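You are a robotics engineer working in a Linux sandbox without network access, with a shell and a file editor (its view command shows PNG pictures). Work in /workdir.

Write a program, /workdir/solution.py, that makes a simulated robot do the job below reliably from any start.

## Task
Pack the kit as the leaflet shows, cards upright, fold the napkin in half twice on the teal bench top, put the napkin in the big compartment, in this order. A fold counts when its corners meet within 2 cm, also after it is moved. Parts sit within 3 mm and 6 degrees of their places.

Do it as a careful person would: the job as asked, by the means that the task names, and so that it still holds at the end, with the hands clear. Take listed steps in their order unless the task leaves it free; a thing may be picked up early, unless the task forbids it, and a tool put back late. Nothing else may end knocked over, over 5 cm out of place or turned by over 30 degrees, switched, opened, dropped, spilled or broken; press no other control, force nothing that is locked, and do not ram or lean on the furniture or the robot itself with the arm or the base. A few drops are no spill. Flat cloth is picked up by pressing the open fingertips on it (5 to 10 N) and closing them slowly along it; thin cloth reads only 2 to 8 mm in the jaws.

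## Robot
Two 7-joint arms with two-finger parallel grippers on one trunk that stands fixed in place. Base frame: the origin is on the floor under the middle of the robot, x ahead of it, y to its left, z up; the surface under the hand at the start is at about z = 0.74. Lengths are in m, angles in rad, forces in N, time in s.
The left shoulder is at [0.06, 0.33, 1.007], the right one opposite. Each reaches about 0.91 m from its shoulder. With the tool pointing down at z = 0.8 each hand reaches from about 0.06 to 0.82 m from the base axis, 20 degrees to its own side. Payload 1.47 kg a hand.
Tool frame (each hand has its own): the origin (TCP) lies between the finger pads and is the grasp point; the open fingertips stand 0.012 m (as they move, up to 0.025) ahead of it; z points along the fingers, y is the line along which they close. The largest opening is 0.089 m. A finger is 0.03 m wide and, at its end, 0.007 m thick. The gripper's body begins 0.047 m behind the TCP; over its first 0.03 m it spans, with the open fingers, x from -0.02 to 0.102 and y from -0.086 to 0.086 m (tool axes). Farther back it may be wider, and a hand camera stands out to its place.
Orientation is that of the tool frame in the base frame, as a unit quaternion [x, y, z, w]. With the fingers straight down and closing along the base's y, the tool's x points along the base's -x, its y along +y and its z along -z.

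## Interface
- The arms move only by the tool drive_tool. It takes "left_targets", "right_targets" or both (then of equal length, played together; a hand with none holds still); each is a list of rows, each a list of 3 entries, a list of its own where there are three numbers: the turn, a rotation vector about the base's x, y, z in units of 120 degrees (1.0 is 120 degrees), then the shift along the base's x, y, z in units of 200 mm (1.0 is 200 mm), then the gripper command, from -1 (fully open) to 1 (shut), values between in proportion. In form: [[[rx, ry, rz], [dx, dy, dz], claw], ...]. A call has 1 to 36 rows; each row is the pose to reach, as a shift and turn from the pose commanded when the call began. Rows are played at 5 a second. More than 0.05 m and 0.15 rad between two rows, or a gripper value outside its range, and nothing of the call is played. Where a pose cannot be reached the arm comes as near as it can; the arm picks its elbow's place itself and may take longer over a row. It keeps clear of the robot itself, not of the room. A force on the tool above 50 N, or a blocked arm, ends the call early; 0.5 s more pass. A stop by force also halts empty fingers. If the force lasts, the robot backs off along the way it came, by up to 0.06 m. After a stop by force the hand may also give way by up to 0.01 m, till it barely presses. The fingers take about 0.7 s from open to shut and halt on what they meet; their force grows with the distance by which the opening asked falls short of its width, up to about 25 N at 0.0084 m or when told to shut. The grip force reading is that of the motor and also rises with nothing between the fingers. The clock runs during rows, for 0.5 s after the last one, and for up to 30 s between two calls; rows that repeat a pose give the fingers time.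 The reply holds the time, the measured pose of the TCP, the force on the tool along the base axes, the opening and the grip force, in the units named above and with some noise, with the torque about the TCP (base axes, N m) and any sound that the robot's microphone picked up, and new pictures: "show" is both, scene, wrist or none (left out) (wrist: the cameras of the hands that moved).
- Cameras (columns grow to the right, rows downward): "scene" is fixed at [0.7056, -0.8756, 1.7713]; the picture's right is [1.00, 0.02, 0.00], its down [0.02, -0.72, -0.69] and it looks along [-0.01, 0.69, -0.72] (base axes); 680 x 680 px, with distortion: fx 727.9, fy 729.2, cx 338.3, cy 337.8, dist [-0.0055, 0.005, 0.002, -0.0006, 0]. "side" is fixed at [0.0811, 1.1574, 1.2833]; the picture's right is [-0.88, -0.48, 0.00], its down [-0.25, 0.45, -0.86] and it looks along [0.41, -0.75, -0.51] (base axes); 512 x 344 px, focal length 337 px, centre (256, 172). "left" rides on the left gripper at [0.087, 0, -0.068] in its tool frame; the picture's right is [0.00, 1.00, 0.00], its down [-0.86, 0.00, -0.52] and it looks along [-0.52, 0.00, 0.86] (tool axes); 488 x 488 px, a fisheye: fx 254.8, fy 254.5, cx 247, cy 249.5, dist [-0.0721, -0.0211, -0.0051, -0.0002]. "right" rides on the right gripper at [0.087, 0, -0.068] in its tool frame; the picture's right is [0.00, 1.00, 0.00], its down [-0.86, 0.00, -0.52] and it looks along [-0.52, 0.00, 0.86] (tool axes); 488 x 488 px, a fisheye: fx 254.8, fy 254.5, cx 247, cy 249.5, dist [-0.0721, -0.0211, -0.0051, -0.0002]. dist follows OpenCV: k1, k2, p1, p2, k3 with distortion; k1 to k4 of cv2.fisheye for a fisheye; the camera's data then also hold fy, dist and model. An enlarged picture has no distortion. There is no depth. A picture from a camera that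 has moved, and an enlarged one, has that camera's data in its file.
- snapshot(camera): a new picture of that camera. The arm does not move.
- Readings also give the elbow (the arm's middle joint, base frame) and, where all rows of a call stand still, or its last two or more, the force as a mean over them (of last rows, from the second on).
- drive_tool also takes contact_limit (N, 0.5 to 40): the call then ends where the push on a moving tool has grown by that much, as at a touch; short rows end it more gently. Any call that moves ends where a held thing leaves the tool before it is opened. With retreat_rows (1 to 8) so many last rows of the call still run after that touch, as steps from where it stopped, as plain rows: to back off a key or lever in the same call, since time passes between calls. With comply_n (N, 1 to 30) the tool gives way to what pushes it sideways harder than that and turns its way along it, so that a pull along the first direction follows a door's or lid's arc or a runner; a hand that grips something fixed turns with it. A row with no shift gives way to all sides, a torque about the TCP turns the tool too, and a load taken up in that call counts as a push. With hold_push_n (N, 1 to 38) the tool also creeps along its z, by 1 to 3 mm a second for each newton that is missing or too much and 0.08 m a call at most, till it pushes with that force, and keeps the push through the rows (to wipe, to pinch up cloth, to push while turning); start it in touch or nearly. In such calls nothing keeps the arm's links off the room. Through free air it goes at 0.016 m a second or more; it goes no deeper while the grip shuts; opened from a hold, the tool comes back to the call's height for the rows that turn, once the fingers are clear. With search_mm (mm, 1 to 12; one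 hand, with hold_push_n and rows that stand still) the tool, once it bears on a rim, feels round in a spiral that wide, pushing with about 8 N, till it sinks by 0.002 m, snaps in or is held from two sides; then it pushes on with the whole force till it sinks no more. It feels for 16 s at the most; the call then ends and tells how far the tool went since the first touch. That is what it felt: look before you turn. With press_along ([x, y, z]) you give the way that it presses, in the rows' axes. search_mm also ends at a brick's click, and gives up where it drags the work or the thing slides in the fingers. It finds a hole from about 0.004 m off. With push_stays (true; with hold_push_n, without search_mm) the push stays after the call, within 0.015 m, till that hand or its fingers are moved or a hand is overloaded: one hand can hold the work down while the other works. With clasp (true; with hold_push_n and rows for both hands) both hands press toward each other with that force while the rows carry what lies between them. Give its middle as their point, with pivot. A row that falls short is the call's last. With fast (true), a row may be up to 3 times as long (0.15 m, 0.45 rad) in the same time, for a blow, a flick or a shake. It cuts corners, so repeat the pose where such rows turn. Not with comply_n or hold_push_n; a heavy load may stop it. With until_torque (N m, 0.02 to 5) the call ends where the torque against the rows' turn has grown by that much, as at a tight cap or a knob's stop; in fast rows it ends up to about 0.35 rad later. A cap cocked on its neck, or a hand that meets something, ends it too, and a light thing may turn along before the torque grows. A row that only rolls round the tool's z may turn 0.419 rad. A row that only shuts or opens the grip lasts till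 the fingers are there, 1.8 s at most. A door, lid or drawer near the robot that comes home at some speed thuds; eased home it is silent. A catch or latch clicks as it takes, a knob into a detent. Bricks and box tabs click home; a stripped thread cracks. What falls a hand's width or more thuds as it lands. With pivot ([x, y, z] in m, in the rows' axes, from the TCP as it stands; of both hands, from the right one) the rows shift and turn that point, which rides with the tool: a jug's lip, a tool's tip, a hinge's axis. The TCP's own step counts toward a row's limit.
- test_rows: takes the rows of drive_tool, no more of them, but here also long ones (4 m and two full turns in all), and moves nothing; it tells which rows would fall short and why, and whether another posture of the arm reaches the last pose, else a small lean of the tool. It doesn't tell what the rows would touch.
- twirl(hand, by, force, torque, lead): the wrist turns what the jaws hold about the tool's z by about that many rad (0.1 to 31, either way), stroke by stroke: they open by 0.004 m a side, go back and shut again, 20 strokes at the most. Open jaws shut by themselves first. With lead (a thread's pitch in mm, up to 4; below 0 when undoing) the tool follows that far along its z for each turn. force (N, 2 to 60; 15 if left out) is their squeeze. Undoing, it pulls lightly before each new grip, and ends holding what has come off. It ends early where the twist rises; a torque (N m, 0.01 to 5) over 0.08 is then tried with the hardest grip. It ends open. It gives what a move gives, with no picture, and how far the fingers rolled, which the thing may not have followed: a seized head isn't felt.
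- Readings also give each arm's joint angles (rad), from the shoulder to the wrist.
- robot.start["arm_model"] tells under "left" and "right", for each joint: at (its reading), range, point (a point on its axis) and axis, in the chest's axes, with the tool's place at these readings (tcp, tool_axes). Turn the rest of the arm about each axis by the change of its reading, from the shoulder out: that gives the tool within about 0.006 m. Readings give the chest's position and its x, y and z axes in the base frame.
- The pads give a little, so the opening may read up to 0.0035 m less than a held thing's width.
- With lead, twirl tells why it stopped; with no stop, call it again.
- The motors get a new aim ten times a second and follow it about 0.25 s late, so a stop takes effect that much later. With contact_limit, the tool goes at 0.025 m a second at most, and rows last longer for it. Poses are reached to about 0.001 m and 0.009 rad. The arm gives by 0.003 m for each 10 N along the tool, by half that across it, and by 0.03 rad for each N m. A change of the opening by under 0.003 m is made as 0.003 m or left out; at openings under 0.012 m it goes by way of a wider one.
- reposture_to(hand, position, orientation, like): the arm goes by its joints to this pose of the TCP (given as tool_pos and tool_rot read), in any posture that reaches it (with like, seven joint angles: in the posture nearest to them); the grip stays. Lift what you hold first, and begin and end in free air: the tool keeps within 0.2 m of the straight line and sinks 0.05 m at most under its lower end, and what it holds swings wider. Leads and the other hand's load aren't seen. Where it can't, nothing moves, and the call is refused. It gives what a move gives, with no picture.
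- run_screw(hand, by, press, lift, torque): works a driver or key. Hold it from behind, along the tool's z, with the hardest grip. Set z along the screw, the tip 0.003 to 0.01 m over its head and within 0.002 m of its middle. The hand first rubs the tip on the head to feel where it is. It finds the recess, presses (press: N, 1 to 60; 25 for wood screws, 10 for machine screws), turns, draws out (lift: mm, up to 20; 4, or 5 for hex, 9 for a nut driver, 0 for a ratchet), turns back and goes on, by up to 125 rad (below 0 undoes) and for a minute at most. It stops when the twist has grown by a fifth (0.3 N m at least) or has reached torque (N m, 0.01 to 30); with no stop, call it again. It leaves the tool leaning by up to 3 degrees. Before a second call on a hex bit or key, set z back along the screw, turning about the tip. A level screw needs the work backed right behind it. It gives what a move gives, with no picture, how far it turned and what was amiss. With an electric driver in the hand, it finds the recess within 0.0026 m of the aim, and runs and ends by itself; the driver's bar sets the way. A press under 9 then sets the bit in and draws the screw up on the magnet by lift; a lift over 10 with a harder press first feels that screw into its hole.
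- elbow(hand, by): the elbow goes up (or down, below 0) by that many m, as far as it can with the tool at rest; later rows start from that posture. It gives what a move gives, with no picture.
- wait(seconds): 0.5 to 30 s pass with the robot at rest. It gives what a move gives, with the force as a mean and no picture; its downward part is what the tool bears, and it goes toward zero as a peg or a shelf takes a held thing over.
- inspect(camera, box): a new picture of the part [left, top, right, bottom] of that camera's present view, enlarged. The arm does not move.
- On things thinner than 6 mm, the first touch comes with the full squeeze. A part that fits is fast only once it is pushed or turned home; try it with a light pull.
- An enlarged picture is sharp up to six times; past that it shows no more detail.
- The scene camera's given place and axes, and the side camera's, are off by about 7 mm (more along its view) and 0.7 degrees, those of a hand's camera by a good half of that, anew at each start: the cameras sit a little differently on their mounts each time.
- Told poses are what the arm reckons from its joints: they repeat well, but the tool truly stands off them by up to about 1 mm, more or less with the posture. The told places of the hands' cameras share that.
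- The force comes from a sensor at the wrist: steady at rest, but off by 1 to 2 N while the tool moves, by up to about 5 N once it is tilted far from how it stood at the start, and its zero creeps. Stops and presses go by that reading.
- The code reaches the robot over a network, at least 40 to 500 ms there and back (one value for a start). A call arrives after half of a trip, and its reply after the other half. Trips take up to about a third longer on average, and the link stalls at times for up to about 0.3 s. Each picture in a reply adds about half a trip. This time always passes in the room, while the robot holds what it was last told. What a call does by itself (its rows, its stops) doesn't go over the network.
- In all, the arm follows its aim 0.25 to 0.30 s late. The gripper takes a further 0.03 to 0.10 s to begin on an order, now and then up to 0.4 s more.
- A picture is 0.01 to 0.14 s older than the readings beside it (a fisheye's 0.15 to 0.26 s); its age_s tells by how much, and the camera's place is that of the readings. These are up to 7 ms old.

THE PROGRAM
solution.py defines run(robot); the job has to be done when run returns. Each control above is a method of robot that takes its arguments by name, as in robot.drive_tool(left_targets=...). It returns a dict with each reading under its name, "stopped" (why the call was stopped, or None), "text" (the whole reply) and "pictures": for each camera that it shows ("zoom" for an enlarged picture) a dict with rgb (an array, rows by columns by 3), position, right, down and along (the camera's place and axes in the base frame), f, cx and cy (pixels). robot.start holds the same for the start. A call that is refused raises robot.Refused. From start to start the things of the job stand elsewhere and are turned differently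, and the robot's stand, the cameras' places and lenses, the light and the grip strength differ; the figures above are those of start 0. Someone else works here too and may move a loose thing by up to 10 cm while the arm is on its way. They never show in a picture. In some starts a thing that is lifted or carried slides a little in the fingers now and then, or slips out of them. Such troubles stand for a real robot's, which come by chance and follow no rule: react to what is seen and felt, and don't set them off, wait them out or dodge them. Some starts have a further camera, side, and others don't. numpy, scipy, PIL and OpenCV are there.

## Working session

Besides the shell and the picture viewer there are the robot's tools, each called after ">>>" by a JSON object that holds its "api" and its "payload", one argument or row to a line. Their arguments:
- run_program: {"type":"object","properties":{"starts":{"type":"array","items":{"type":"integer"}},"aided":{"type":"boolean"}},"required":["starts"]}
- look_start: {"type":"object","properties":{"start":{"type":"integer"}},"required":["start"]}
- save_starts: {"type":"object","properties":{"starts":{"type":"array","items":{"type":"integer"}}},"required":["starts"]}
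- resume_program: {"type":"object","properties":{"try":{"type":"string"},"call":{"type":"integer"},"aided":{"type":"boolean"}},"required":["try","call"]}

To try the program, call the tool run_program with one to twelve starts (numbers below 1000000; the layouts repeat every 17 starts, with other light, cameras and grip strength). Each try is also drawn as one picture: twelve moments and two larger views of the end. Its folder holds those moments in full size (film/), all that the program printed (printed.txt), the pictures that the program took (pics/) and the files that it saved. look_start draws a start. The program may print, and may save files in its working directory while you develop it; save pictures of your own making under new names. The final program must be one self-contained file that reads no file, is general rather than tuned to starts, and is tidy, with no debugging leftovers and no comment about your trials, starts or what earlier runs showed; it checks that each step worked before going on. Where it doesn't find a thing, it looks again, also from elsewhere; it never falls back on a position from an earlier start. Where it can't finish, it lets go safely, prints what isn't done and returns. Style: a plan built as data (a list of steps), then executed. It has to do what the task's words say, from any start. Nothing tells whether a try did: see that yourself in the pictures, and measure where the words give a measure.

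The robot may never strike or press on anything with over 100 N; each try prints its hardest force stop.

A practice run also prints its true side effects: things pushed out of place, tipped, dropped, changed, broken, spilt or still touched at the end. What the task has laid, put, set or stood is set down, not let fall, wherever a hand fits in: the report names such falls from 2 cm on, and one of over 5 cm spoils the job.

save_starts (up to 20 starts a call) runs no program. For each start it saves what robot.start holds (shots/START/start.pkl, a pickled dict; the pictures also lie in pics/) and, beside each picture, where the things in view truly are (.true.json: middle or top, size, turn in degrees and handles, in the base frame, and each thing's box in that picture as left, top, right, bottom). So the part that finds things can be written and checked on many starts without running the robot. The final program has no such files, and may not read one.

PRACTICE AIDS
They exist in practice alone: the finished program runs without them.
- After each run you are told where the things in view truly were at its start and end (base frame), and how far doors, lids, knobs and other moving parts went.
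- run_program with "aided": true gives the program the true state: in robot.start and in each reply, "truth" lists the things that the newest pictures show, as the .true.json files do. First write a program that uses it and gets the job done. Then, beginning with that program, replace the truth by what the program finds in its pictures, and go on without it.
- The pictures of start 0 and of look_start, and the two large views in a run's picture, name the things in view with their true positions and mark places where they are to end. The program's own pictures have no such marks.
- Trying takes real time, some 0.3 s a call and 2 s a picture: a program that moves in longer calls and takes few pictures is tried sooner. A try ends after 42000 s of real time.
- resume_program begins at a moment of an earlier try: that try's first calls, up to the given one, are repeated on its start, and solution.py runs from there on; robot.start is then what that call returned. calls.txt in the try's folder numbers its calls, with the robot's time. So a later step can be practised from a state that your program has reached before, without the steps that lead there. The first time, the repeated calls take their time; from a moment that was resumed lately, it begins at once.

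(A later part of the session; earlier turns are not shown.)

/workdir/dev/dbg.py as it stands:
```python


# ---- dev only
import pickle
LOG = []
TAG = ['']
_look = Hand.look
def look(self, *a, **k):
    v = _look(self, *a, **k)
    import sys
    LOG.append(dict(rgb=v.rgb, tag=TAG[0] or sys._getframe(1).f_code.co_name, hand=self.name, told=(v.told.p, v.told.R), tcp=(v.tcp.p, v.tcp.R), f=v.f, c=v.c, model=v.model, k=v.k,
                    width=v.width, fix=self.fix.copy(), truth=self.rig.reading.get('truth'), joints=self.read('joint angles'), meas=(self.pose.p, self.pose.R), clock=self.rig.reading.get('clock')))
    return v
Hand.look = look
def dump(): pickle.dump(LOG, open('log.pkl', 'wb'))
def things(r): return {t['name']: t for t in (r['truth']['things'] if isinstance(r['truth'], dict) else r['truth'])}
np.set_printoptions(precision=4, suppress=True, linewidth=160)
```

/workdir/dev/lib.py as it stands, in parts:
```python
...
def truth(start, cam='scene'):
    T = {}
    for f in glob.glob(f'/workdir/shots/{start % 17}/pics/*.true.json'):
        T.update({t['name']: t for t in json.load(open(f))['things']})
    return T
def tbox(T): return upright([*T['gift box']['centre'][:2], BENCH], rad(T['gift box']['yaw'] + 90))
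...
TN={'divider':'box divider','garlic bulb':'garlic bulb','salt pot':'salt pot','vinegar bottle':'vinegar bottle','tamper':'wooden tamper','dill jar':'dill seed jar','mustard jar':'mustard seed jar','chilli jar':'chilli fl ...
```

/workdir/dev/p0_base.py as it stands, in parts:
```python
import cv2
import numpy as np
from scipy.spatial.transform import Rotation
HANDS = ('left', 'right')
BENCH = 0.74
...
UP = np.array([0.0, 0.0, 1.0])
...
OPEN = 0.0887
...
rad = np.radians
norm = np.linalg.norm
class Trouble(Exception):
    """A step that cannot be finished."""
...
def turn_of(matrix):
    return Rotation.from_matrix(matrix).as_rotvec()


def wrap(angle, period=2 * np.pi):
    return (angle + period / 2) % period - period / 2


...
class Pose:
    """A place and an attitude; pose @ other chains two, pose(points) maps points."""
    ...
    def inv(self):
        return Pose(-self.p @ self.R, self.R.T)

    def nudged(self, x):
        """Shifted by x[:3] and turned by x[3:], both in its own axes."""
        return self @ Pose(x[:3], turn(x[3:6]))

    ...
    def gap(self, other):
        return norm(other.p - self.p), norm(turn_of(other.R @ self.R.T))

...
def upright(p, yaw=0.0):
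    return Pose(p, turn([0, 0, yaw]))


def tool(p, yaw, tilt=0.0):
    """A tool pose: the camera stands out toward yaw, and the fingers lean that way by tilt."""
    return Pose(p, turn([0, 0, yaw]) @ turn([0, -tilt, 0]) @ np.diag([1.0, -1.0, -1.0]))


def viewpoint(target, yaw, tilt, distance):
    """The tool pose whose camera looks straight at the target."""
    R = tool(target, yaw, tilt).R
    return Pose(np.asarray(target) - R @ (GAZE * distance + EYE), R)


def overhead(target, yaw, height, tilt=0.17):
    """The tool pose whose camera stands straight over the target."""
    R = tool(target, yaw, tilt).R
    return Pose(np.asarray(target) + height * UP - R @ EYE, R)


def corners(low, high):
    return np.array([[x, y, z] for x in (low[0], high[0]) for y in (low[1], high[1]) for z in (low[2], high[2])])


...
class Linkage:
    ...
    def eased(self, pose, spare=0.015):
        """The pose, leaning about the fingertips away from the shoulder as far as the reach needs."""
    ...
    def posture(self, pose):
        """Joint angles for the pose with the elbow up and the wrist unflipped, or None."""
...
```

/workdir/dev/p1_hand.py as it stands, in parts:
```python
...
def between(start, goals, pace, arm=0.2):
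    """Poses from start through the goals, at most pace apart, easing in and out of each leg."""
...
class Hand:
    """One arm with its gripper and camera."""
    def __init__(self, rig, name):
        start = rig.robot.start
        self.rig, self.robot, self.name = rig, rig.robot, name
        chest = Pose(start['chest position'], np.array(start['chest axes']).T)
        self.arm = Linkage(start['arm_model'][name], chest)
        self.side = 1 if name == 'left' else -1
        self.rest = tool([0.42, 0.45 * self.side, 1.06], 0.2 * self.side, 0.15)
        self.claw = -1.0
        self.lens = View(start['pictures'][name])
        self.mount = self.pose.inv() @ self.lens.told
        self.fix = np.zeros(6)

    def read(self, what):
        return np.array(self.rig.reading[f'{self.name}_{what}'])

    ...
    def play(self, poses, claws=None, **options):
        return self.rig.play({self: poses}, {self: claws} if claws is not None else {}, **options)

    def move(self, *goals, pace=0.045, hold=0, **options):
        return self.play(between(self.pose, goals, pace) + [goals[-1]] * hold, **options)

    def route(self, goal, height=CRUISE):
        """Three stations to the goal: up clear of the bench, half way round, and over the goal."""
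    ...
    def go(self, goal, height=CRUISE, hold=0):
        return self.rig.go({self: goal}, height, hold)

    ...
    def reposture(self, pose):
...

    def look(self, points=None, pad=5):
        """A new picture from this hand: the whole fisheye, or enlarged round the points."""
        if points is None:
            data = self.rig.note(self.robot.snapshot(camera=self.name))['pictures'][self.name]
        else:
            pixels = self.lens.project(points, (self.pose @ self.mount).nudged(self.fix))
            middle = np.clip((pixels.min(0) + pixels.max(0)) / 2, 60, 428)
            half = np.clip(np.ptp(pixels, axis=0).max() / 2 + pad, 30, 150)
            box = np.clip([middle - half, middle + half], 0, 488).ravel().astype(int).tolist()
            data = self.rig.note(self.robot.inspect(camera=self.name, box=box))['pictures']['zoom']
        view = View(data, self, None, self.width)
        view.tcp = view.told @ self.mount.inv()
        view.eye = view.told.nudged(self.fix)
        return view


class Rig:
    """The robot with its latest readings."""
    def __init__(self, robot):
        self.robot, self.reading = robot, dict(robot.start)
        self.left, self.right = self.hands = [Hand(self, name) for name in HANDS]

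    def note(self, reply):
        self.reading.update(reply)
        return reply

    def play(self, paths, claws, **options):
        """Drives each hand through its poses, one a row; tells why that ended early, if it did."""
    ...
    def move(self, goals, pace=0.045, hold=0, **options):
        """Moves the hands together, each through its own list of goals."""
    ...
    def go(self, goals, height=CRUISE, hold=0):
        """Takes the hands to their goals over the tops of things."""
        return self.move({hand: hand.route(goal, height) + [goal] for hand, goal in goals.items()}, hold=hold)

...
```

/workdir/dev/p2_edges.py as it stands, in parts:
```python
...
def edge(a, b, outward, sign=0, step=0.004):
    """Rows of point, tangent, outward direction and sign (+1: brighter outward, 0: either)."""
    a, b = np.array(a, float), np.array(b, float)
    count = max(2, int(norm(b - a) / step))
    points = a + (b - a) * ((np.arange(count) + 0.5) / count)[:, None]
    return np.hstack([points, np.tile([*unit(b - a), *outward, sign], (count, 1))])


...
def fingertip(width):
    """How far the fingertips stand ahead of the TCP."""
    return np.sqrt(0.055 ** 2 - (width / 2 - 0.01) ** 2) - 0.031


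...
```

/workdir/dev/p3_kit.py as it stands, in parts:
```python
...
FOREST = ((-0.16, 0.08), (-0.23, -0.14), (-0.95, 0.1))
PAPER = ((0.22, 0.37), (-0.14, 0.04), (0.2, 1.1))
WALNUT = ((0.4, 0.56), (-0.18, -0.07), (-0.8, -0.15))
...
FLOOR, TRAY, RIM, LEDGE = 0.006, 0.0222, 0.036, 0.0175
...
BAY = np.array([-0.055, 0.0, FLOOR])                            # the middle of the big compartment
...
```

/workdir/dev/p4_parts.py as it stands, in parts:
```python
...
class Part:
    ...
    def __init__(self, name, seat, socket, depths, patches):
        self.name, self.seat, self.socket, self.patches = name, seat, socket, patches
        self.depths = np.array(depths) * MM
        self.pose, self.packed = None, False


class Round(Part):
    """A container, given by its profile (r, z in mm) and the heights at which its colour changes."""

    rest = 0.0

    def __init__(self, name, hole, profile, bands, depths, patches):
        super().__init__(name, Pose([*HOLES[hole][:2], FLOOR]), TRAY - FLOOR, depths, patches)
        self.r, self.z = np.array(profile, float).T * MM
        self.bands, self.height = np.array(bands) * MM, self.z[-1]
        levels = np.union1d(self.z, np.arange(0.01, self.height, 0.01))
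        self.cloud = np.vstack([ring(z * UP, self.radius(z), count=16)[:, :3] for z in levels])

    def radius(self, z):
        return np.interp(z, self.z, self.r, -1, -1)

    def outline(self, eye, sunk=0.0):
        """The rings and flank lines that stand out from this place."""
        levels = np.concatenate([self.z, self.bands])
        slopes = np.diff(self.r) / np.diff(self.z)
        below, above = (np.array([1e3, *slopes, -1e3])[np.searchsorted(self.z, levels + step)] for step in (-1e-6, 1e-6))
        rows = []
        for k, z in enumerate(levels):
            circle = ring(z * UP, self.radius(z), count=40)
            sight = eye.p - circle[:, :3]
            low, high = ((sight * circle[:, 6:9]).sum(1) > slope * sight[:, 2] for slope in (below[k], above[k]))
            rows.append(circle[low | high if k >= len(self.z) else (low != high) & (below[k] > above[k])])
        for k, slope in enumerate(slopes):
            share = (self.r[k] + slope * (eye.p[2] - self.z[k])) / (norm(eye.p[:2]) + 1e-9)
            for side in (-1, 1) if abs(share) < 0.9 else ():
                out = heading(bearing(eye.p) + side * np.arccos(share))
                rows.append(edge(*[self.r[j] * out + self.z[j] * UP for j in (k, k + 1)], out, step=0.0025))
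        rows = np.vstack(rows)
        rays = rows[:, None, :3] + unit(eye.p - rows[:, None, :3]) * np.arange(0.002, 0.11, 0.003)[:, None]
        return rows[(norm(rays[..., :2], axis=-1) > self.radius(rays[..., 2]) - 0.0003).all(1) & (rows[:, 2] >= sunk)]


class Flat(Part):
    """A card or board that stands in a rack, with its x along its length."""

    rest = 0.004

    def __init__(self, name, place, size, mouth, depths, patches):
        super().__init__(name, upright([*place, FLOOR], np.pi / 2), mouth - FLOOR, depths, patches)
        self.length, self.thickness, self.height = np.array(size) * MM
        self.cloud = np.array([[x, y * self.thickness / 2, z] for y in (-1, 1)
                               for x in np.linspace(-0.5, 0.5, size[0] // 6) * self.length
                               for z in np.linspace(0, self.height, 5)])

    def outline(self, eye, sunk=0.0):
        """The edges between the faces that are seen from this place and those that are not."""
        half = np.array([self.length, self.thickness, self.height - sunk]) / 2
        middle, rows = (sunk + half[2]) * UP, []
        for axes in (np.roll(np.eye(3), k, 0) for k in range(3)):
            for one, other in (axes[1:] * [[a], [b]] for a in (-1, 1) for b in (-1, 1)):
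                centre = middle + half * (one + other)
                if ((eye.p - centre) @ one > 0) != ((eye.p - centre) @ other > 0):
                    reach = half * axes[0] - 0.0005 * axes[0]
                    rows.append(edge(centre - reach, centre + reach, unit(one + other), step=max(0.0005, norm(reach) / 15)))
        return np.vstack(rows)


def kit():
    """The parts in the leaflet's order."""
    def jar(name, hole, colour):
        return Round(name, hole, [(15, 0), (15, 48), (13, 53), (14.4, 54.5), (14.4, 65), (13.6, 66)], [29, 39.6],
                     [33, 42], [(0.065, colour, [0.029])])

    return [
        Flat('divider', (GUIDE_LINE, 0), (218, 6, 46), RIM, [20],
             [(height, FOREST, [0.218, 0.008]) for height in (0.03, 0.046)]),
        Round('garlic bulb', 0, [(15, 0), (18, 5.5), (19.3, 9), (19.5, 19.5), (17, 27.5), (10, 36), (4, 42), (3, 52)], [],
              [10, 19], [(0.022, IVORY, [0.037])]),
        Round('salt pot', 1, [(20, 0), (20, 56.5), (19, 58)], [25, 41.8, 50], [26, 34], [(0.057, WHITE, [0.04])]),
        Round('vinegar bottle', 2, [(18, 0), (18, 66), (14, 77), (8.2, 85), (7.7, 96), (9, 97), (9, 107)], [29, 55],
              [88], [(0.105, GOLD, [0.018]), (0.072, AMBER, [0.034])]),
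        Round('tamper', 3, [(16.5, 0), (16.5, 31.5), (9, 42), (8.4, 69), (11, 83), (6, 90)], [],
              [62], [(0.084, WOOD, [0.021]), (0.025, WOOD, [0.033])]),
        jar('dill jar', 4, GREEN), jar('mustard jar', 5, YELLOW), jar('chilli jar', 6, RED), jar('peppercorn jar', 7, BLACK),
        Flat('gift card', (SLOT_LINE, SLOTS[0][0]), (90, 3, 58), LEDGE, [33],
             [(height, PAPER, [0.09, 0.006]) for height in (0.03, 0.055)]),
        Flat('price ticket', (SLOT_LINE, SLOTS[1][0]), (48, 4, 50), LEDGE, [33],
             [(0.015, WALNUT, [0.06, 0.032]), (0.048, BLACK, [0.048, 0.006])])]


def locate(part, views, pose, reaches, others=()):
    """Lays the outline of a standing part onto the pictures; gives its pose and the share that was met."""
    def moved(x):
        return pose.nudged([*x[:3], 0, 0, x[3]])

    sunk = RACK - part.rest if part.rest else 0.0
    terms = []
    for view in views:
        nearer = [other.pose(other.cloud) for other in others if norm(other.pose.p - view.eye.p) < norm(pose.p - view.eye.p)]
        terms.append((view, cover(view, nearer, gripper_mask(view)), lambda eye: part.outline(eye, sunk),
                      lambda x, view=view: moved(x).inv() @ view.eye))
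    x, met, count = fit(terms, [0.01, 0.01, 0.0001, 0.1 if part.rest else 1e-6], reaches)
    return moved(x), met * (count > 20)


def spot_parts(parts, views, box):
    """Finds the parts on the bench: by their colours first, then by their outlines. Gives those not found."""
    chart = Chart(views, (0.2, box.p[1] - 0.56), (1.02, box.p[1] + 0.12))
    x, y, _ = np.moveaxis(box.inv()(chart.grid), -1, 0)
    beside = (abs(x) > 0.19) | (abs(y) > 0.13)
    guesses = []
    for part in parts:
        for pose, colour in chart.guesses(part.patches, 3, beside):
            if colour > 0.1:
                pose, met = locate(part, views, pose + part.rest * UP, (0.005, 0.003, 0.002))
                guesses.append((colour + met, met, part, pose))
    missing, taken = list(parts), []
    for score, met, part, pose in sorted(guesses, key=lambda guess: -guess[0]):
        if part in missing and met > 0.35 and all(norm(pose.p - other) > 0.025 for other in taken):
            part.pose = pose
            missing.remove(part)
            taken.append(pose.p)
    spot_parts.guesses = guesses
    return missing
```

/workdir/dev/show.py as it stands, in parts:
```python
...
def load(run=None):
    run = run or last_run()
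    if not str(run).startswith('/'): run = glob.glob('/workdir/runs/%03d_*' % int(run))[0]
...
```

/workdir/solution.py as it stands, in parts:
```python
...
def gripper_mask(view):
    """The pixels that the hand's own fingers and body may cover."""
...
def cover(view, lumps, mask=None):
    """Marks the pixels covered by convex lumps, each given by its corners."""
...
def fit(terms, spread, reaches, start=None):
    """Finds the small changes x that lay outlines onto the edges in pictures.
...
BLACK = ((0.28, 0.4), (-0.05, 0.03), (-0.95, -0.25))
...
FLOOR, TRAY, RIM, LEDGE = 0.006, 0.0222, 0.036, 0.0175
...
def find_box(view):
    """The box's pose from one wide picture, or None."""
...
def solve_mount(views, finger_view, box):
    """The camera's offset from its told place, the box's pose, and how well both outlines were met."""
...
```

View /tmp/m1.png

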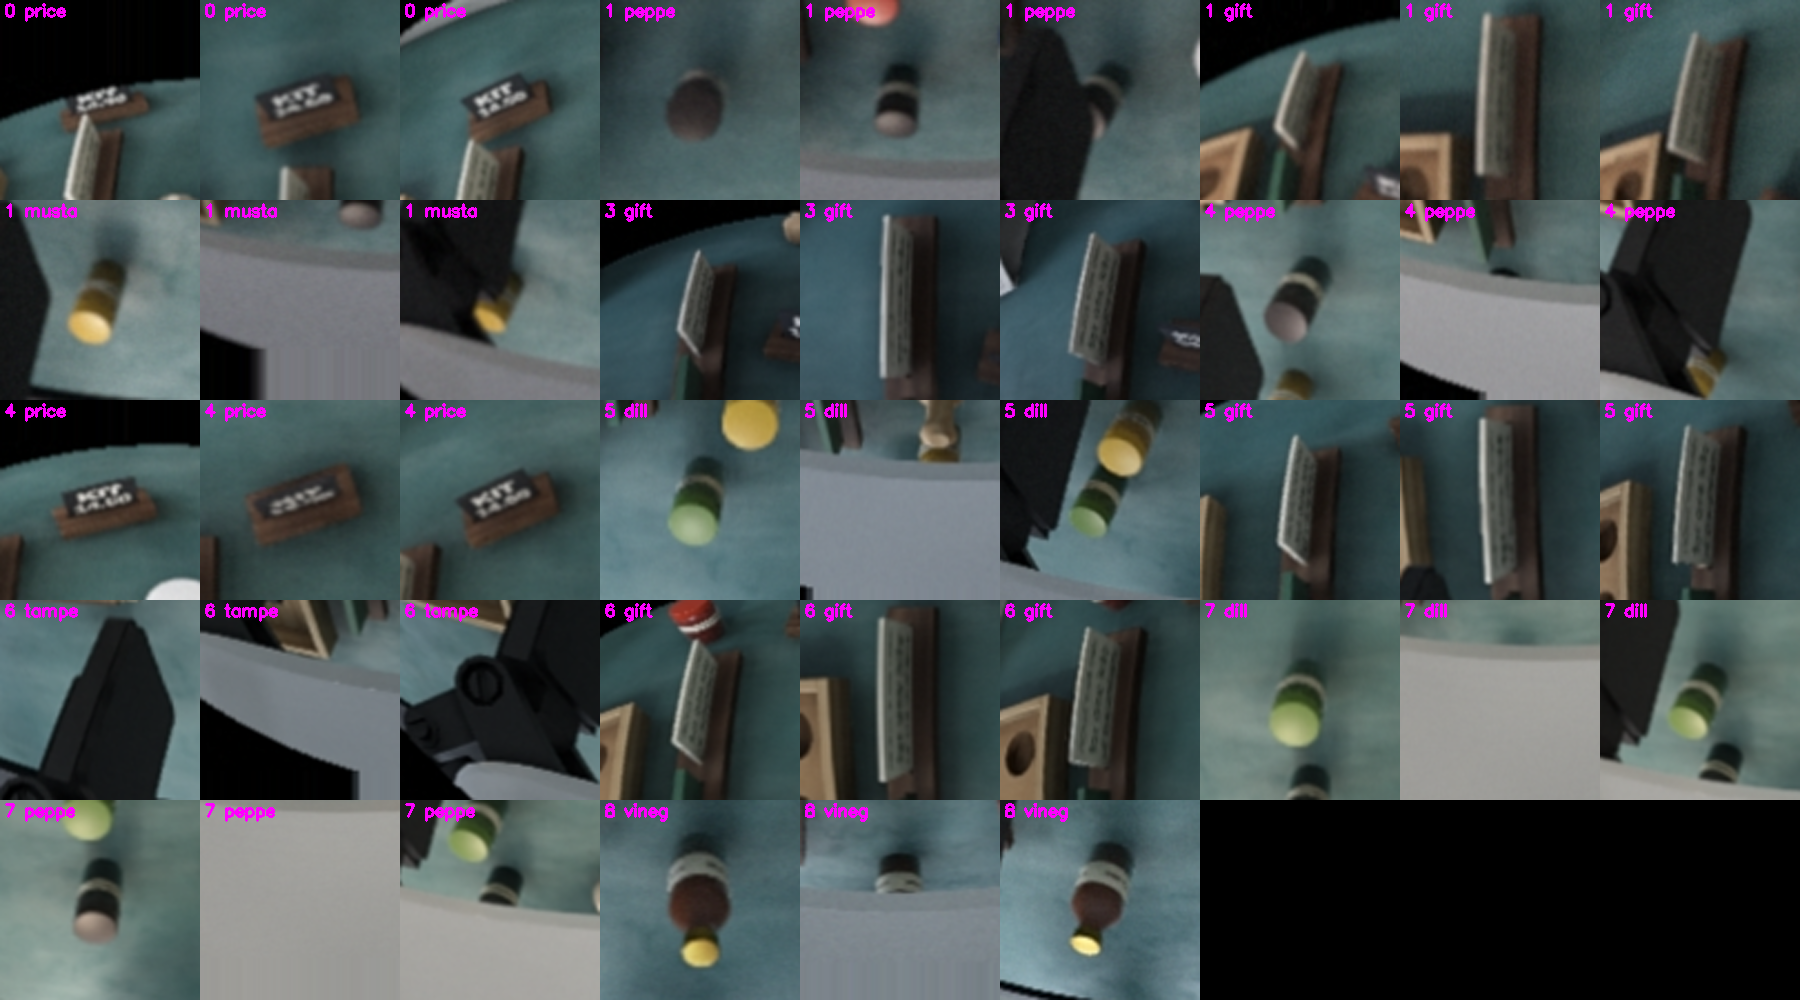

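```bash
cd /workdir; python3 - <<'E'
s=open('dev/p4_parts.py').read()
s=s.replace('''        self.pose, self.packed = None, False

''','''        self.pose, self.packed = None, False

    def grips(self):
        """The ways to hold it: (the tool's pose in its frame, the width held, how awkward that is)."""
        for rank, depth in enumerate(self.depths):
            for yaw, width, awkward in self.holds(depth):
                for tilt in rad(np.arange(0, 56, 5)):
                    corner = np.array([0.023 * np.sin(tilt) - 0.015 * np.cos(tilt), 0, -0.023 * np.cos(tilt) - 0.015 * np.sin(tilt)])
                    pose = upright(depth * UP, yaw) @ tool([-max(corner[0], 0), 0, -corner[2]], 0, tilt)
                    yield pose, width, awkward + rank + ((tilt - rad(22)) / rad(20)) ** 2

''',1)
s=s.replace('''    rest = 0.0

''','''    rest, turns = 0.0, rad(np.arange(0, 360, 10))

''',1)
s=s.replace('''    def outline(self, eye, sunk=0.0):
        """The rings''','''    def holds(self, depth):
        return [(0.0, 2 * self.radius(np.linspace(depth, self.height, 40)).max(), 0)]

    def outline(self, eye, sunk=0.0):
        """The rings''',1)
s=s.replace('''    rest = 0.004
''','''    rest, turns = 0.004, [0.0, np.pi]
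''',1)
s=s.replace('''    def outline(self, eye, sunk=0.0):
        """The edges between''','''    def holds(self, depth):
        by_faces = [(yaw, self.thickness, 0) for yaw in (0, np.pi)]
        return by_faces + [(yaw, self.length, 1) for yaw in (-np.pi / 2, np.pi / 2) if self.length < 0.07]

    def outline(self, eye, sunk=0.0):
        """The edges between''',1)
open('dev/p4_parts.py','w').write(s)
s=open('dev/p3_kit.py').read()
s=s.replace("PAPER = ((0.22, 0.37), (-0.14, 0.04), (0.2, 1.1))","PAPER = ((0.22, 0.37), (-0.14, 0.04), (0.0, 1.1))")
open('dev/p3_kit.py','w').write(s)
E
cat > dev/p5_plan.py <<'E'


# ---------------------------------------------------------------- choosing a grasp

def box_cloud():
    """Points on the box's walls and guide posts."""
    lines = []
    for x0, x1, y, z in ((-0.166, 0.18, 0.118, RIM), (-0.1578, 0.1722, 0.11, RIM), (-0.1578, 0.1722, 0.11, 0.028)):
        loop = np.array([[x0, -y, z], [x1, -y, z], [x1, y, z], [x0, y, z]])
        lines += [edge(a, b, UP)[:, :3] for a, b in zip(loop, np.roll(loop, 1, 0))]
    return np.vstack(lines + [corners([0.047, -0.1045, RIM], [0.064, 0.1045, RIM])])


BOX_CLOUD = box_cloud()


def clearance(pose, width, opening, points):
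    """The gap between the points and a hand whose fingers move between the width and the opening."""
    inner, outer, tip = width / 2, opening / 2, max(fingertip(width), fingertip(opening))
    low, high = np.array([[[-0.015, inner, tip - 0.04], [0.015, outer + 0.007, tip]],
                          [[-0.009, inner, tip - 0.05], [0.009, outer + 0.015, tip - 0.01]],
                          [[-0.018, inner, -0.06], [0.018, outer + 0.04, tip - 0.037]],
                          [[-0.02, 0, -0.077], [0.102, 0.05, -0.047]],
                          [[-0.045, 0, -0.3], [0.11, 0.075, -0.077]]]).transpose(1, 0, 2)
    local = pose.inv()(points)[:, None]
    local[..., 1] = abs(local[..., 1])
    return norm(np.maximum(0, np.maximum(low - local, local - high)), axis=-1).min(initial=1.0)


class Stance:
    """One way for a hand to stand at a part, with its cost."""

    def __init__(self, hand, pose, grip, width, play, points):
        self.hand, self.pose, self.tool, self.width = hand, pose, pose @ grip, width
        self.opening = max(width + 2 * play, 0.013)
        self.cost, self.joints = np.inf, False
        swing, spare = hand.arm.swing(self.tool), hand.arm.spare(self.tool + 0.06 * UP)
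        if abs(swing) < rad(115) and spare > 0.008:
            self.gap = clearance(self.tool, width, self.opening, points)
            if self.gap > 0.4 * play:
                self.cost = (swing / rad(50)) ** 2 + 8 * max(0, 1 - self.gap / (2 * play)) ** 2 + 4 * max(0, 1 - spare / 0.03) ** 2

    def sound(self):
        """Whether the arm stands well there: its wrist bent, and clear of the trunk."""
        if self.joints is False:
            self.joints = self.hand.arm.posture(self.tool)
        return self.joints is not None and self.joints[5] > 0.12 and self.tool([0, 0, -0.25])[0] > 0.2


def choose(hands, part, goal, points, in_seat=True):
    """The best pair of stances, with one grip, to take the part where it stands and to set it at the goal."""
    def stances(hand, pose, grip, width, play):
        near = points[norm(points - pose.p, axis=1) < 0.22]
        every = [Stance(hand, pose @ upright(0 * UP, yaw), grip, width, play, near) for yaw in part.turns]
        return sorted((stance for stance in every if stance.cost < np.inf), key=lambda stance: stance.cost)[:8]

    options = []
    for hand in hands:
        for grip, width, awkward in part.grips():
            lowest = goal(grip([[-0.015, 0, 0.023]]))[0, 2]
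            takes = stances(hand, part.pose, grip, width, 0.004) if lowest > BENCH + TRAY + 0.002 or not in_seat else []
            sets = stances(hand, goal, grip, width, 0.0018) if takes else []
            options += [(awkward + take.cost + put.cost, take, put) for take in takes for put in sets]
    for cost, take, put in sorted(options, key=lambda option: option[0]):
        if take.sound() and put.sound():
            choose.cost = cost
            return take, put
    return None
E
cat > /tmp/a.py <<'E'
import sys; sys.path.insert(0,'dev')
from lib import *
class RB: pass
for s in range(17):
    rb=RB(); rb.start=pickle.load(open(f'shots/{s}/start.pkl','rb')); rig=Rig(rb); T=truth(s); box=tbox(T); P=kit(); out=[]; t=time.process_time()
    for p in P:
        c=T[TN[p.name]]; p.pose=upright([*c['centre'][:2],BENCH+p.rest],rad(c['yaw']) if p.rest else 0)
    P[-1].turns=[0.0]; P[-1].pose=upright(P[-1].pose.p,np.pi/2+wrap(P[-1].pose.yaw-np.pi/2,np.pi))
    for p in P:
        pts=np.vstack([box(BOX_CLOUD)]+[q.pose(q.cloud) for q in P if q is not p]); o=p.name[:3]
        def d(c): 
            a,b=c; return f" {a.hand.name[0]}{np.degrees(np.arccos(-a.tool.R[2,2])):.0f}{'e' if p.rest and a.width>.02 else ''}" + (f"[c{choose.cost:.0f} g{a.gap*1e3:.0f},{b.gap*1e3:.1f} s{np.degrees(a.hand.arm.swing(a.tool)):.0f},{np.degrees(a.hand.arm.swing(b.tool)):.0f}]" if choose.cost>4 else '')
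        c=choose(rig.hands,p,box@p.seat,pts)
        if not c and not p.rest:
            c=choose(rig.hands,p,box@Pose(BAY),pts,False)
            if c: o+=d(c)+'>'; p.pose=box@Pose(BAY); c=choose(rig.hands,p,box@p.seat,pts)
        out.append(o+(d(c) if c else ' NONE')); p.pose=box@p.seat
    print(s,round(time.process_time()-t),'|'.join(out))
E
OMP_NUM_THREADS=1 python3 /tmp/a.py
```

```text
0 3 div l20|gar r5> l30[c5 g41,1.3 s-32,5]|sal l30|vin r35|tam r30|dil r35|mus r25|chi r20|pep r15|gif r25|pri r45e
1 3 div r20|gar l35[c4 g44,1.5 s2,19]|sal r20|vin r20|tam r20|dil r20|mus r15|chi r20|pep r15|gif r25|pri r20e
2 4 div r20|gar r35[c5 g18,1.5 s-22,-37]|sal l20|vin r40|tam r20|dil l20|mus r20|chi r20|pep r20|gif r25|pri r20e
3 3 div r10|gar r35[c5 g8,1.5 s-38,-28]|sal r15|vin r20|tam r40|dil r15|mus r20|chi r20|pep r15|gif r25|pri r20e
4 3 div r15|gar r35[c5 g18,1.5 s-25,-19]|sal r20|vin r20|tam r20|dil r20|mus l30|chi r45|pep r15|gif r25|pri r35e
5 3 div r20|gar r20[c6 g13,0.9 s-4,-25]|sal r20|vin r20|tam r20|dil l20|mus r15|chi r35|pep r20|gif r25|pri r20e
6 3 div r0[c4 g5,60.1 s-12,67]|gar r35[c5 g17,1.5 s-36,-26]|sal l20|vin r20|tam r20|dil l20|mus r20|chi r30|pep r20|gif r25|pri r25e
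7 3 div r20|gar l35[c4 g18,1.5 s8,20]|sal r20|vin r20|tam r25|dil l20|mus r20|chi r20|pep l25|gif r25|pri r20e
8 2 div r15|gar r35[c4 g22,1.5 s-3,-24]|sal r30|vin r20|tam r20|dil r20|mus r20|chi r15|pep r20|gif r25|pri r20e
9 3 div r20|gar r35[c5 g6,1.5 s41,-27]|sal r20|vin r20|tam r20|dil r20|mus r15|chi r20|pep r15|gif r25|pri r30e
10 3 div r20|gar l35[c4 g16,1.5 s-3,21]|sal r50[c5 g9,10.5 s-3,-38]|vin r20|tam r20|dil l20|mus r30|chi r20|pep r15|gif r25|pri r20e
11 3 div r15|gar r30[c5 g8,1.3 s28,-28]|sal r15|vin r20|tam r15|dil r20|mus r20|chi r30|pep r20|gif r25|pri NONE
12 3 div r20|gar r35[c6 g12,1.5 s-52,-26]|sal r20|vin r20|tam r20|dil r20|mus r45|chi l25|pep r15|gif r25|pri r25e
13 3 div r15|gar l30[c5 g33,1.3 s1,12]|sal l20|vin r20|tam r20|dil r25|mus r30|chi r15|pep r20|gif r25|pri r20e
14 3 div r20|gar r35[c5 g8,1.5 s45,-29]|sal r20|vin r20|tam r20|dil r20|mus l25|chi r20|pep r15|gif r25|pri r30e
15 4 div r15|gar l35[c5 g9,1.5 s-17,24]|sal r20|vin r20|tam l20> r20|dil r45|mus r15|chi r15|pep r20|gif r25|pri r20e
16 3 div r15|gar r35[c5 g16,1.5 s-44,-25]|sal l40|vin r20|tam r20|dil r15|mus r20|chi r25|pep r15|gif r25|pri r20e
```

```bash
cd /workdir; cat > /tmp/b.py <<'E'
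import sys; sys.path.insert(0,'dev')
from lib import *
class RB: pass
s=11
rb=RB(); rb.start=pickle.load(open(f'shots/{s}/start.pkl','rb')); rig=Rig(rb); T=truth(s); box=tbox(T); p=kit()[-1]
c=T[TN[p.name]]; p.pose=upright([*c['centre'][:2],BENCH+p.rest],rad(c['yaw']+180))
for g,w,a in p.grips():
    A=p.pose@g; B=box@p.seat@g; h=rig.right
    if w>.02 and abs(h.arm.swing(A))<1.5: print(np.degrees(np.arccos(-A.R[2,2])).round(), round(h.arm.spare(A+.06*UP),3), h.arm.posture(A), h.arm.posture(B), B([0,0,-.25]))
E
python3 /tmp/b.py
```

```text
0.0 -0.083 None [ 0.32 -0.02  0.    2.61 -0.    0.55  0.23] [ 0.41 -0.21  1.05]
5.0 -0.063 None [ 0.32 -0.06  0.01  2.69 -0.05  0.43  0.28] [ 0.39 -0.22  1.05]
10.0 -0.044 None [ 0.29 -0.09  0.03  2.76 -0.12  0.31  0.35] [ 0.37 -0.22  1.05]
15.0 -0.025 None [ 0.2  -0.12  0.11  2.82 -0.24  0.18  0.46] [ 0.34 -0.22  1.05]
20.0 -0.008 None [-0.09 -0.13  0.37  2.87 -0.41  0.05  0.6 ] [ 0.32 -0.22  1.04]
25.0 0.009 [-0.23  1.21  0.14  0.77  0.12  0.79 -0.6 ] [-0.55 -0.18  0.91  2.94 -0.15 -0.11  0.45] [ 0.3  -0.22  1.03]
30.0 0.024 [-0.27  1.13  0.2   0.96  0.15  0.62 -0.66] [-0.79 -0.19  1.23  2.99  0.06 -0.28  0.34] [ 0.28 -0.23  1.02]
35.0 0.039 [-0.33  1.09  0.28  1.09  0.18  0.46 -0.73] [-1.11 -0.3   1.52  3.03 -0.14 -0.45  0.57] [ 0.27 -0.23  1.01]
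40.0 0.053 [-0.41  1.08  0.38  1.2   0.2   0.32 -0.82] None [ 0.25 -0.23  1.  ]
45.0 0.066 [-0.5   1.09  0.51  1.28  0.19  0.2  -0.9 ] None [ 0.23 -0.23  0.98]
50.0 0.077 [-0.6   1.14  0.66  1.35  0.14  0.08 -0.97] [-1.2  -1.58  1.74  3.02 -0.57 -1.25  1.83] [ 0.21 -0.23  0.97]
55.0 0.086 [-0.7   1.21  0.8   1.39  0.05 -0.02 -1.02] [-1.06 -1.9   1.83  3.03 -0.47 -1.34  2.14] [ 0.19 -0.23  0.95]
```

```bash
cd /workdir; python3 - <<'E'
s=open('dev/p5_plan.py').read()
a=s.index("    def sound(self):"); b=s.index("def choose(")
s=s[:a]+'''    @cached_property
    def strain(self):
        """The further cost of a posture with the wrist nearly straight or close to the trunk."""
        joints = self.hand.arm.posture(self.tool)
        if joints is None or self.tool([0, 0, -0.25])[0] < 0.2:
            return np.inf
        return 30 * max(0, 0.3 - joints[5])


'''+s[b:]
s=s.replace("self.cost, self.joints = np.inf, False","self.cost = np.inf")
a=s.index("    for cost, take, put in sorted(options")
s=s[:a]+'''    best, least = None, np.inf
    for cost, take, put in sorted(options, key=lambda option: option[0]):
        if cost < least and cost + take.strain < least and cost + take.strain + put.strain < least:
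            best, least = (take, put), cost + take.strain + put.strain
    choose.cost = least
    return best
'''
s=s.replace("options += [(awkward + take.cost + put.cost, take, put)","options += [(awkward + take.cost + put.cost + (hand.side > 0), take, put)")
open('dev/p5_plan.py','w').write(s)
s=open('dev/p0_base.py').read()
s=s.replace("import cv2\n","from functools import cached_property\n\nimport cv2\n",1)
open('dev/p0_base.py','w').write(s)
s=open('dev/p1_hand.py').read()
s=s.replace("self.rest = tool([0.42, 0.45 * self.side, 1.06], 0.2 * self.side, 0.15)","self.rest = tool([0.4, 0.6 * self.side, 1.05], 0.6 * self.side, 0.1)")
s=s.replace('''        self.left, self.right = self.hands = [Hand(self, name) for name in HANDS]
''','''        self.left, self.right = self.hands = [Hand(self, name) for name in HANDS]

    def other(self, hand):
        return self.left if hand is self.right else self.right
''')
s=s.replace('''    def look(self, points=None''','''    def park(self):
        if self.pose.gap(self.rest)[0] > 0.02:
            self.go(self.rest)
        if abs(self.read('joint angles')[4]) > 1.2:
            self.reposture(self.rest)

    def look(self, points=None''')
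open('dev/p1_hand.py','w').write(s)
s=open('dev/p4_parts.py').read()
s=s.replace('''def __init__(self, name, place, size, mouth, depths, patches):
        super().__init__(name, upright([*place, FLOOR], np.pi / 2), mouth - FLOOR, depths, patches)
''','''def __init__(self, name, place, size, mouth, depths, patches, one_sided=False):
        super().__init__(name, upright([*place, FLOOR], np.pi / 2), mouth - FLOOR, depths, patches)
        self.turns = [0.0] if one_sided else [0.0, np.pi]
''').replace("    rest, turns = 0.004, [0.0, np.pi]\n","    rest = 0.004\n")
s=s.replace("(0.048, BLACK, [0.048, 0.006])])]","(0.048, BLACK, [0.048, 0.006])], one_sided=True)]")
s=s.replace("            part.pose = pose\n            missing","            part.pose = upright(pose.p, np.pi / 2 + wrap(pose.yaw - np.pi / 2, np.pi))\n            missing")
s=s.replace("x, met, count = fit(terms, [0.01, 0.01, 0.0001,","x, met, count = fit(terms, [0.01, 0.01, 0.00003,")
open('dev/p4_parts.py','w').write(s)
E
cat > dev/p6_pack.py <<'E'


# ---------------------------------------------------------------- packing

class Packer:
    """Keeps track of the box and the parts, and sets the parts into their seats."""

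    def __init__(self, rig):
        self.rig, self.box = rig, None
        self.parts = {part.name: part for part in kit()}

    def others(self, part=None):
        return [other for other in self.parts.values() if other is not part and other.pose]

    def obstacles(self, part):
        return np.vstack([self.box(BOX_CLOUD)] + [other.pose(other.cloud) for other in self.others(part)])

    def place_box(self, box):
        self.box = box
        for part in self.parts.values():
            if part.packed:
                part.pose = box @ part.seat

    def seek_box(self, hand):
        for x, y in ((0.58, 0.1 * hand.side), (0.6, -0.1 * hand.side), (0.45, 0), (0.7, 0.2 * hand.side)):
            hand.go(viewpoint([x, y, BENCH], -0.3 * hand.side, rad(20), 0.45), hold=2)
            box = find_box(hand.look())
            if box:
                return self.place_box(box)
        raise Trouble('the box is not to be seen')

    def calibrate(self, name):
        """Works out how the hand's camera really sits, from views of the box and of the fingers."""
        hand = getattr(self.rig, name)
        self.rig.other(hand).park()
        for _ in range(3):
            self.seek_box(hand)
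            views, azimuth = [], hand.arm.azimuth(self.box.p)
            for yaw, tilt, distance, x in ((0, 31, 0.36, -0.04), (-45, 15, 0.3, -0.05), (45, 15, 0.3, -0.05),
                                           (0, 45, 0.3, 0.08), (0, 20, 0.22, -0.02)):
                hand.move(viewpoint(self.box([x, 0, 0.02]), azimuth + rad(yaw), rad(tilt), distance), hold=2)
                views.append(hand.look(self.box(BOX_CLOUD)))
            hand.grip(0.06)
            fingers = hand.look(hand.pose(corners([-0.015, -0.04, -0.01], [0.015, 0.04, 0.025])))
            hand.grip(OPEN)
            fix, box, met = solve_mount(views, fingers, self.box)
            say(name, 'cal', fix * 1000, met)
            if met > 0.5:
                hand.fix = fix
                return self.place_box(box)
        raise Trouble(f'the {name} camera cannot be calibrated')

    def survey(self):
        """Looks over the bench beside the box till every part still to be packed is found."""
        hand, views = self.rig.right, []
        self.rig.left.park()
        hand.grip(OPEN)
        for spots in SURVEYS:
            for x, y, yaw, tilt in spots:
                hand.go(hand.arm.eased(overhead([x, self.box.p[1] + y, BENCH], rad(yaw), 0.33, rad(tilt))), hold=3)
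                views.append(hand.look())
            missing = spot_parts([part for part in self.parts.values() if not part.packed], views, self.box)
            say('survey', [part.name for part in missing])
            if not missing:
                return
        raise Trouble('not found: ' + ', '.join(part.name for part in missing))

    def approach(self, part, take):
        """Takes the hand over the part and looks at it closely; tells if it stands as expected."""
        hand, expected = take.hand, part.pose
        self.rig.other(hand).park()
        hand.grip(take.opening + 0.03)
        stopped = hand.go(take.tool + 0.06 * UP, hold=3)
        view = hand.look(part.pose(part.cloud), pad=14)
        pose, met = locate(part, [view], part.pose, (0.004, 0.003, 0.002, 0.001, 0.0007), self.others(part))
        say(' pre', stopped, (expected.inv() @ pose).p * 1000, np.degrees(wrap(pose.yaw - expected.yaw)), met)
        if met < 0.5:
            self.survey()
            return False
        part.pose = pose
        return expected.gap(pose)[0] < 0.005

    def take(self, part, take, grip):
        """Grips the part; gives its pose in the tool frame, or None."""
        hand = take.hand
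        hand.grip(take.opening)
        hand.move(grip + 0.04 * UP, pace=0.02)
        stopped = hand.move(grip, pace=0.02, contact_limit=4)
        if not stopped:
            hand.grip(0)
            view = hand.look(part.pose(part.cloud))
            pose, met = locate(part, [view], part.pose, (0.002, 0.001, 0.0007), self.others(part))
            say(' grip', hand.width - take.width, (hand.pose.inv() @ part.pose).p * 1000 - (grip.inv() @ part.pose).p * 1000, (view.tcp.inv() @ pose).p * 1000 - (view.tcp.inv() @ part.pose).p * 1000, met)
            if abs(hand.width - take.width) < 0.003:
                return hand.pose.inv() @ part.pose
        say(' no grip', stopped, hand.width)
        hand.grip(take.opening)
        hand.move(grip + 0.06 * UP)
        return None

    def carry(self, hand, part, held, goal):
        """Takes the part over its goal, just high enough to pass over what stands in between."""
        start, points = hand.pose @ held, self.obstacles(part)
        way = (goal.p - start.p)[:2]
        shares = np.clip((points[:, :2] - start.p[:2]) @ way / (way @ way + 1e-9), 0, 1)
        aside = norm(points[:, :2] - start.p[:2] - shares[:, None] * way, axis=1) - norm(part.cloud[:, :2], axis=1).max()
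        foot = max(BENCH + 0.06, points[aside < 0.03, 2].max(initial=0) + 0.018, points[aside < 0.15, 2].max(initial=0) - 0.025)
        over = goal @ held.inv() + (part.socket + 0.02) * UP
        stations = hand.route(over, foot + hand.pose.p[2] - start.p[2])
        return hand.move(hand.pose + 0.02 * UP, pace=0.012) or hand.move(*stations, over, pace=0.035, hold=2)

    def sight(self, hand, part, held):
        """Looks at the box and at the part in the hand, and gives the part's pose in the tool frame."""
        near = self.box(part.seat(part.cloud * [1, 1, 0]) + corners([-0.04, -0.04, 0.016], [0.04, 0.04, 0.016])[:, None]).reshape(-1, 3)
        view = hand.look(np.vstack([near, (hand.pose @ held)(part.cloud)]))
        mask = gripper_mask(view)
        hidden = cover(view, [other.pose(other.cloud) for other in self.others(part)] + [(view.tcp @ held)(part.cloud)], mask.copy())
        term = (view, cv2.dilate(hidden, np.ones((9, 9))), box_outline, lambda x: self.box.nudged(x).inv() @ view.eye)
        x, met, count = fit([term], [0.003, 0.003, 0.001, 0.001, 0.001, 0.01], (0.004, 0.002, 0.001, 0.0007))
        box = self.box.nudged(x)
        y, met2, count2 = fit([(view, mask, part.outline, lambda y: (view.tcp @ held).nudged(y).inv() @ view.eye)],
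                              [0.001, 0.001, 0.001, 0.003, 0.003, 0.003], (0.002, 0.001, 0.0007))
        say(' sight box', x * 1000, met, count, 'part', (held.nudged(y).p - held.p) * 1000, y[3:] * 1000, met2, count2)
        return box, held

    def lower(self, hand, part, held, goal):
        """Lowers the part gently into its seat; tells if it went all the way."""
        def left_over():
            return (goal.inv() @ hand.pose @ held)

        pose = goal @ held.inv()
        for height in (0.012, 0.007, 0.003):
            hand.move(pose + (part.socket + height) * UP, pace=0.01, hold=1)
        e = left_over(); say(' aim', e.p * 1000, turn_of(e.R) * 1000)
        stopped = hand.move(pose + -0.002 * UP, pace=0.01, contact_limit=3)
        e = left_over(); say(' down', stopped and stopped[:20], e.p * 1000, hand.read('contact_force'))
        if left_over().p[2] > 0.004:
            stopped = hand.play([hand.pose] * 4, hold_push_n=8, search_mm=3, press_along=[0, 0, -1])
            e = left_over(); say(' search', stopped, e.p * 1000, hand.read('contact_force'))
            if 0.003 < e.p[2] < part.socket - 0.003:
                hand.move(hand.pose + -(e.p[2] + 0.002) * UP, pace=0.01, contact_limit=5)
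                e = left_over(); say(' down2', e.p * 1000, hand.read('contact_force'))
        return left_over().p[2] < 0.003

    def pack(self, name):
        part = self.parts[name]
        for _ in range(5):
            points, seated = self.obstacles(part), True
            pair = choose(self.rig.hands, part, self.box @ part.seat, points)
            if not pair and not part.rest:
                pair, seated = choose(self.rig.hands, part, self.box @ Pose(BAY), points, False), False
            if not pair:
                raise Trouble(f'no hand can take the {name} to its seat')
            take, put = pair
            hand, grip, goal = take.hand, part.pose.inv() @ take.tool, self.box.inv() @ put.pose
            say(name, hand.name, np.degrees(np.arccos(-take.tool.R[2, 2])), choose.cost, seated)
            spin = part.pose.inv() @ take.pose
            if not self.approach(part, take):
                continue
            part.pose, grip = part.pose @ spin, spin.inv() @ grip
            held = self.take(part, take, part.pose @ grip)
            if not held:
                continue
            stopped = self.carry(hand, part, held, self.box @ goal)
            if stopped:
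                say(' carry', stopped); probe(self, part, hand, held); return
            box, held = self.sight(hand, part, held)
            probe(self, part, hand, held)
            self.lower(hand, part, held, box @ goal)
            hand.grip(put.opening)
            hand.move(hand.pose + 0.06 * UP, pace=0.02)
            part.pose, part.packed = self.box @ goal, seated
            if seated:
                return
        raise Trouble(f'the {name} cannot be packed')


# Where the camera stands to look over the parts: x, y from the box, yaw and tilt in degrees.
SURVEYS = (((0.36, -0.27, 0, 10), (0.52, -0.36, 0, 17), (0.64, -0.2, 0, 23), (0.79, -0.3, 0, 31)),
           ((0.72, -0.42, -20, 25), (0.8, -0.14, 20, 33), (0.45, -0.15, 40, 12), (0.33, -0.42, -30, 8)))
E
cat > dev/pk.py <<'E'
TN={'divider':'box divider','garlic bulb':'garlic bulb','salt pot':'salt pot','vinegar bottle':'vinegar bottle','tamper':'wooden tamper','dill jar':'dill seed jar','mustard jar':'mustard seed jar','chilli jar':'chilli flake jar','peppercorn jar':'peppercorn jar','gift card':'gift card','price ticket':'kit price ticket'}
SAID = []
def say(*a):
    f = lambda v: f'{v:.4f}' if isinstance(v, float) and 0 < abs(v) < 0.01 else f'{v:.2f}' if isinstance(v, float) else np.array2string(v, precision=1, floatmode='fixed', separator=',').replace(' ', '') if isinstance(v, np.ndarray) else str(v)
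    SAID.append(f'{len(LOG):3d} ' + ' '.join(map(f, a))); open('said.txt', 'w').write('\n'.join(SAID) + '\n')
def probe(pk, part, hand, held):
    LOG[-1]['held'] = (held.p, held.R); LOG[-1]['part'] = part.name
    r = pk.rig.reading
    if 'truth' in r and TN[part.name] in things(r):
        t = things(r)[TN[part.name]]; c = (hand.pose @ held)([0, 0, part.height / 2])
        say(' true-believed', (np.array(t['centre']) - c) * 1000, 'tilt', t['tilt'])
E
cat > dev/k1.py <<'E'
def run(robot):
    rig = Rig(robot); pk = Packer(rig)
    try:
        for h in rig.hands: h.reposture(h.rest)
        pk.calibrate('left'); pk.calibrate('right'); pk.survey()
        for n in pk.parts: pk.pack(n)
        for h in rig.hands: h.park()
    except Trouble as e: print('TROUBLE', e)
    finally: dump()
E
cat > b.sh <<'E'
#!/bin/bash
# dev build: parts + debug hooks + experiment files
cd /workdir; cat dev/p[0-9]_*.py dev/dbg.py "$@" > solution.py; python3 -m py_compile solution.py
E
./b.sh dev/pk.py dev/k1.py
```

```text
(no output)
```

>>> {"api": "run_program", "payload": {
  "starts": [1],
  "aided": true
}}

```text
start 1: the program ran to its end; ended at 409 s after 231 calls; force stops 0; side effects: none; picture: runs/031_start1/film.png
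truly, at the start (base frame, m): gift box middle [0.61, -0.001, 0.758], turned -91.0 degrees; dill seed jar middle [0.83, -0.345, 0.773], turned 126.0 degrees; mustard seed jar middle [0.333, -0.166, 0.773], turned 85.0 degrees; chilli flake jar middle [0.607, -0.228, 0.773], turned -103.0 degrees; peppercorn jar middle [0.505, -0.236, 0.773], turned 97.0 degrees; garlic bulb middle [0.425, -0.362, 0.766], turned -34.0 degrees; salt pot middle [0.545, -0.326, 0.769], turned -143.0 degrees; vinegar bottle middle [0.655, -0.311, 0.793], turned 87.0 degrees; wooden tamper middle [0.759, -0.345, 0.785], turned -44.0 degrees; box divider middle [0.639, -0.154, 0.767], turned 0.0 degrees; gift card middle [0.809, -0.154, 0.773], turned 0.0 degrees; kit price ticket middle [0.71, -0.23, 0.769], turned -117.0 degrees; napkin middle [0.607, 0.375, 0.742], its own corners [[0.41, 0.469, 0.741], [0.513, 0.181, 0.741], [0.805, 0.278, 0.741], [0.699, 0.575, 0.741]], 92% lying open; teal bench top top [0.613, 0.14, 0.74], turned -90.0 degrees; big compartment top [0.554, -0.001, 0.746], turned -91.0 degrees; cup tread middle [0.488, -0.76, 0.746], turned -90.0 degrees
truly, at the end (base frame, m): gift box middle [0.613, -0.001, 0.758], turned -91.0 degrees; dill seed jar middle [0.704, 0.076, 0.779], turned 155.0 degrees; mustard seed jar middle [0.703, 0.023, 0.779], turned 54.0 degrees; chilli flake jar middle [0.702, -0.029, 0.779], turned -85.0 degrees; peppercorn jar middle [0.699, -0.083, 0.779], turned 105.0 degrees; garlic bulb middle [0.759, 0.075, 0.772], turned 4.0 degrees; salt pot middle [0.759, 0.022, 0.775], turned 175.0 degrees; vinegar bottle middle [0.757, -0.031, 0.799], turned 105.0 degrees; wooden tamper middle [0.756, -0.085, 0.791], turned -16.0 degrees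; box divider middle [0.669, -0.002, 0.769], turned 89.0 degrees; gift card middle [0.443, 0.04, 0.773], turned 89.0 degrees; kit price ticket middle [0.437, -0.054, 0.769], turned -91.0 degrees; napkin middle [0.607, 0.375, 0.742], its own corners [[0.41, 0.469, 0.741], [0.513, 0.181, 0.741], [0.805, 0.278, 0.741], [0.699, 0.575, 0.741]], 92% lying open; teal bench top top [0.613, 0.14, 0.74], turned -90.0 degrees; big compartment top [0.557, 0.0, 0.746], turned -91.0 degrees; cup tread middle [0.488, -0.76, 0.746], turned -90.0 degrees
```

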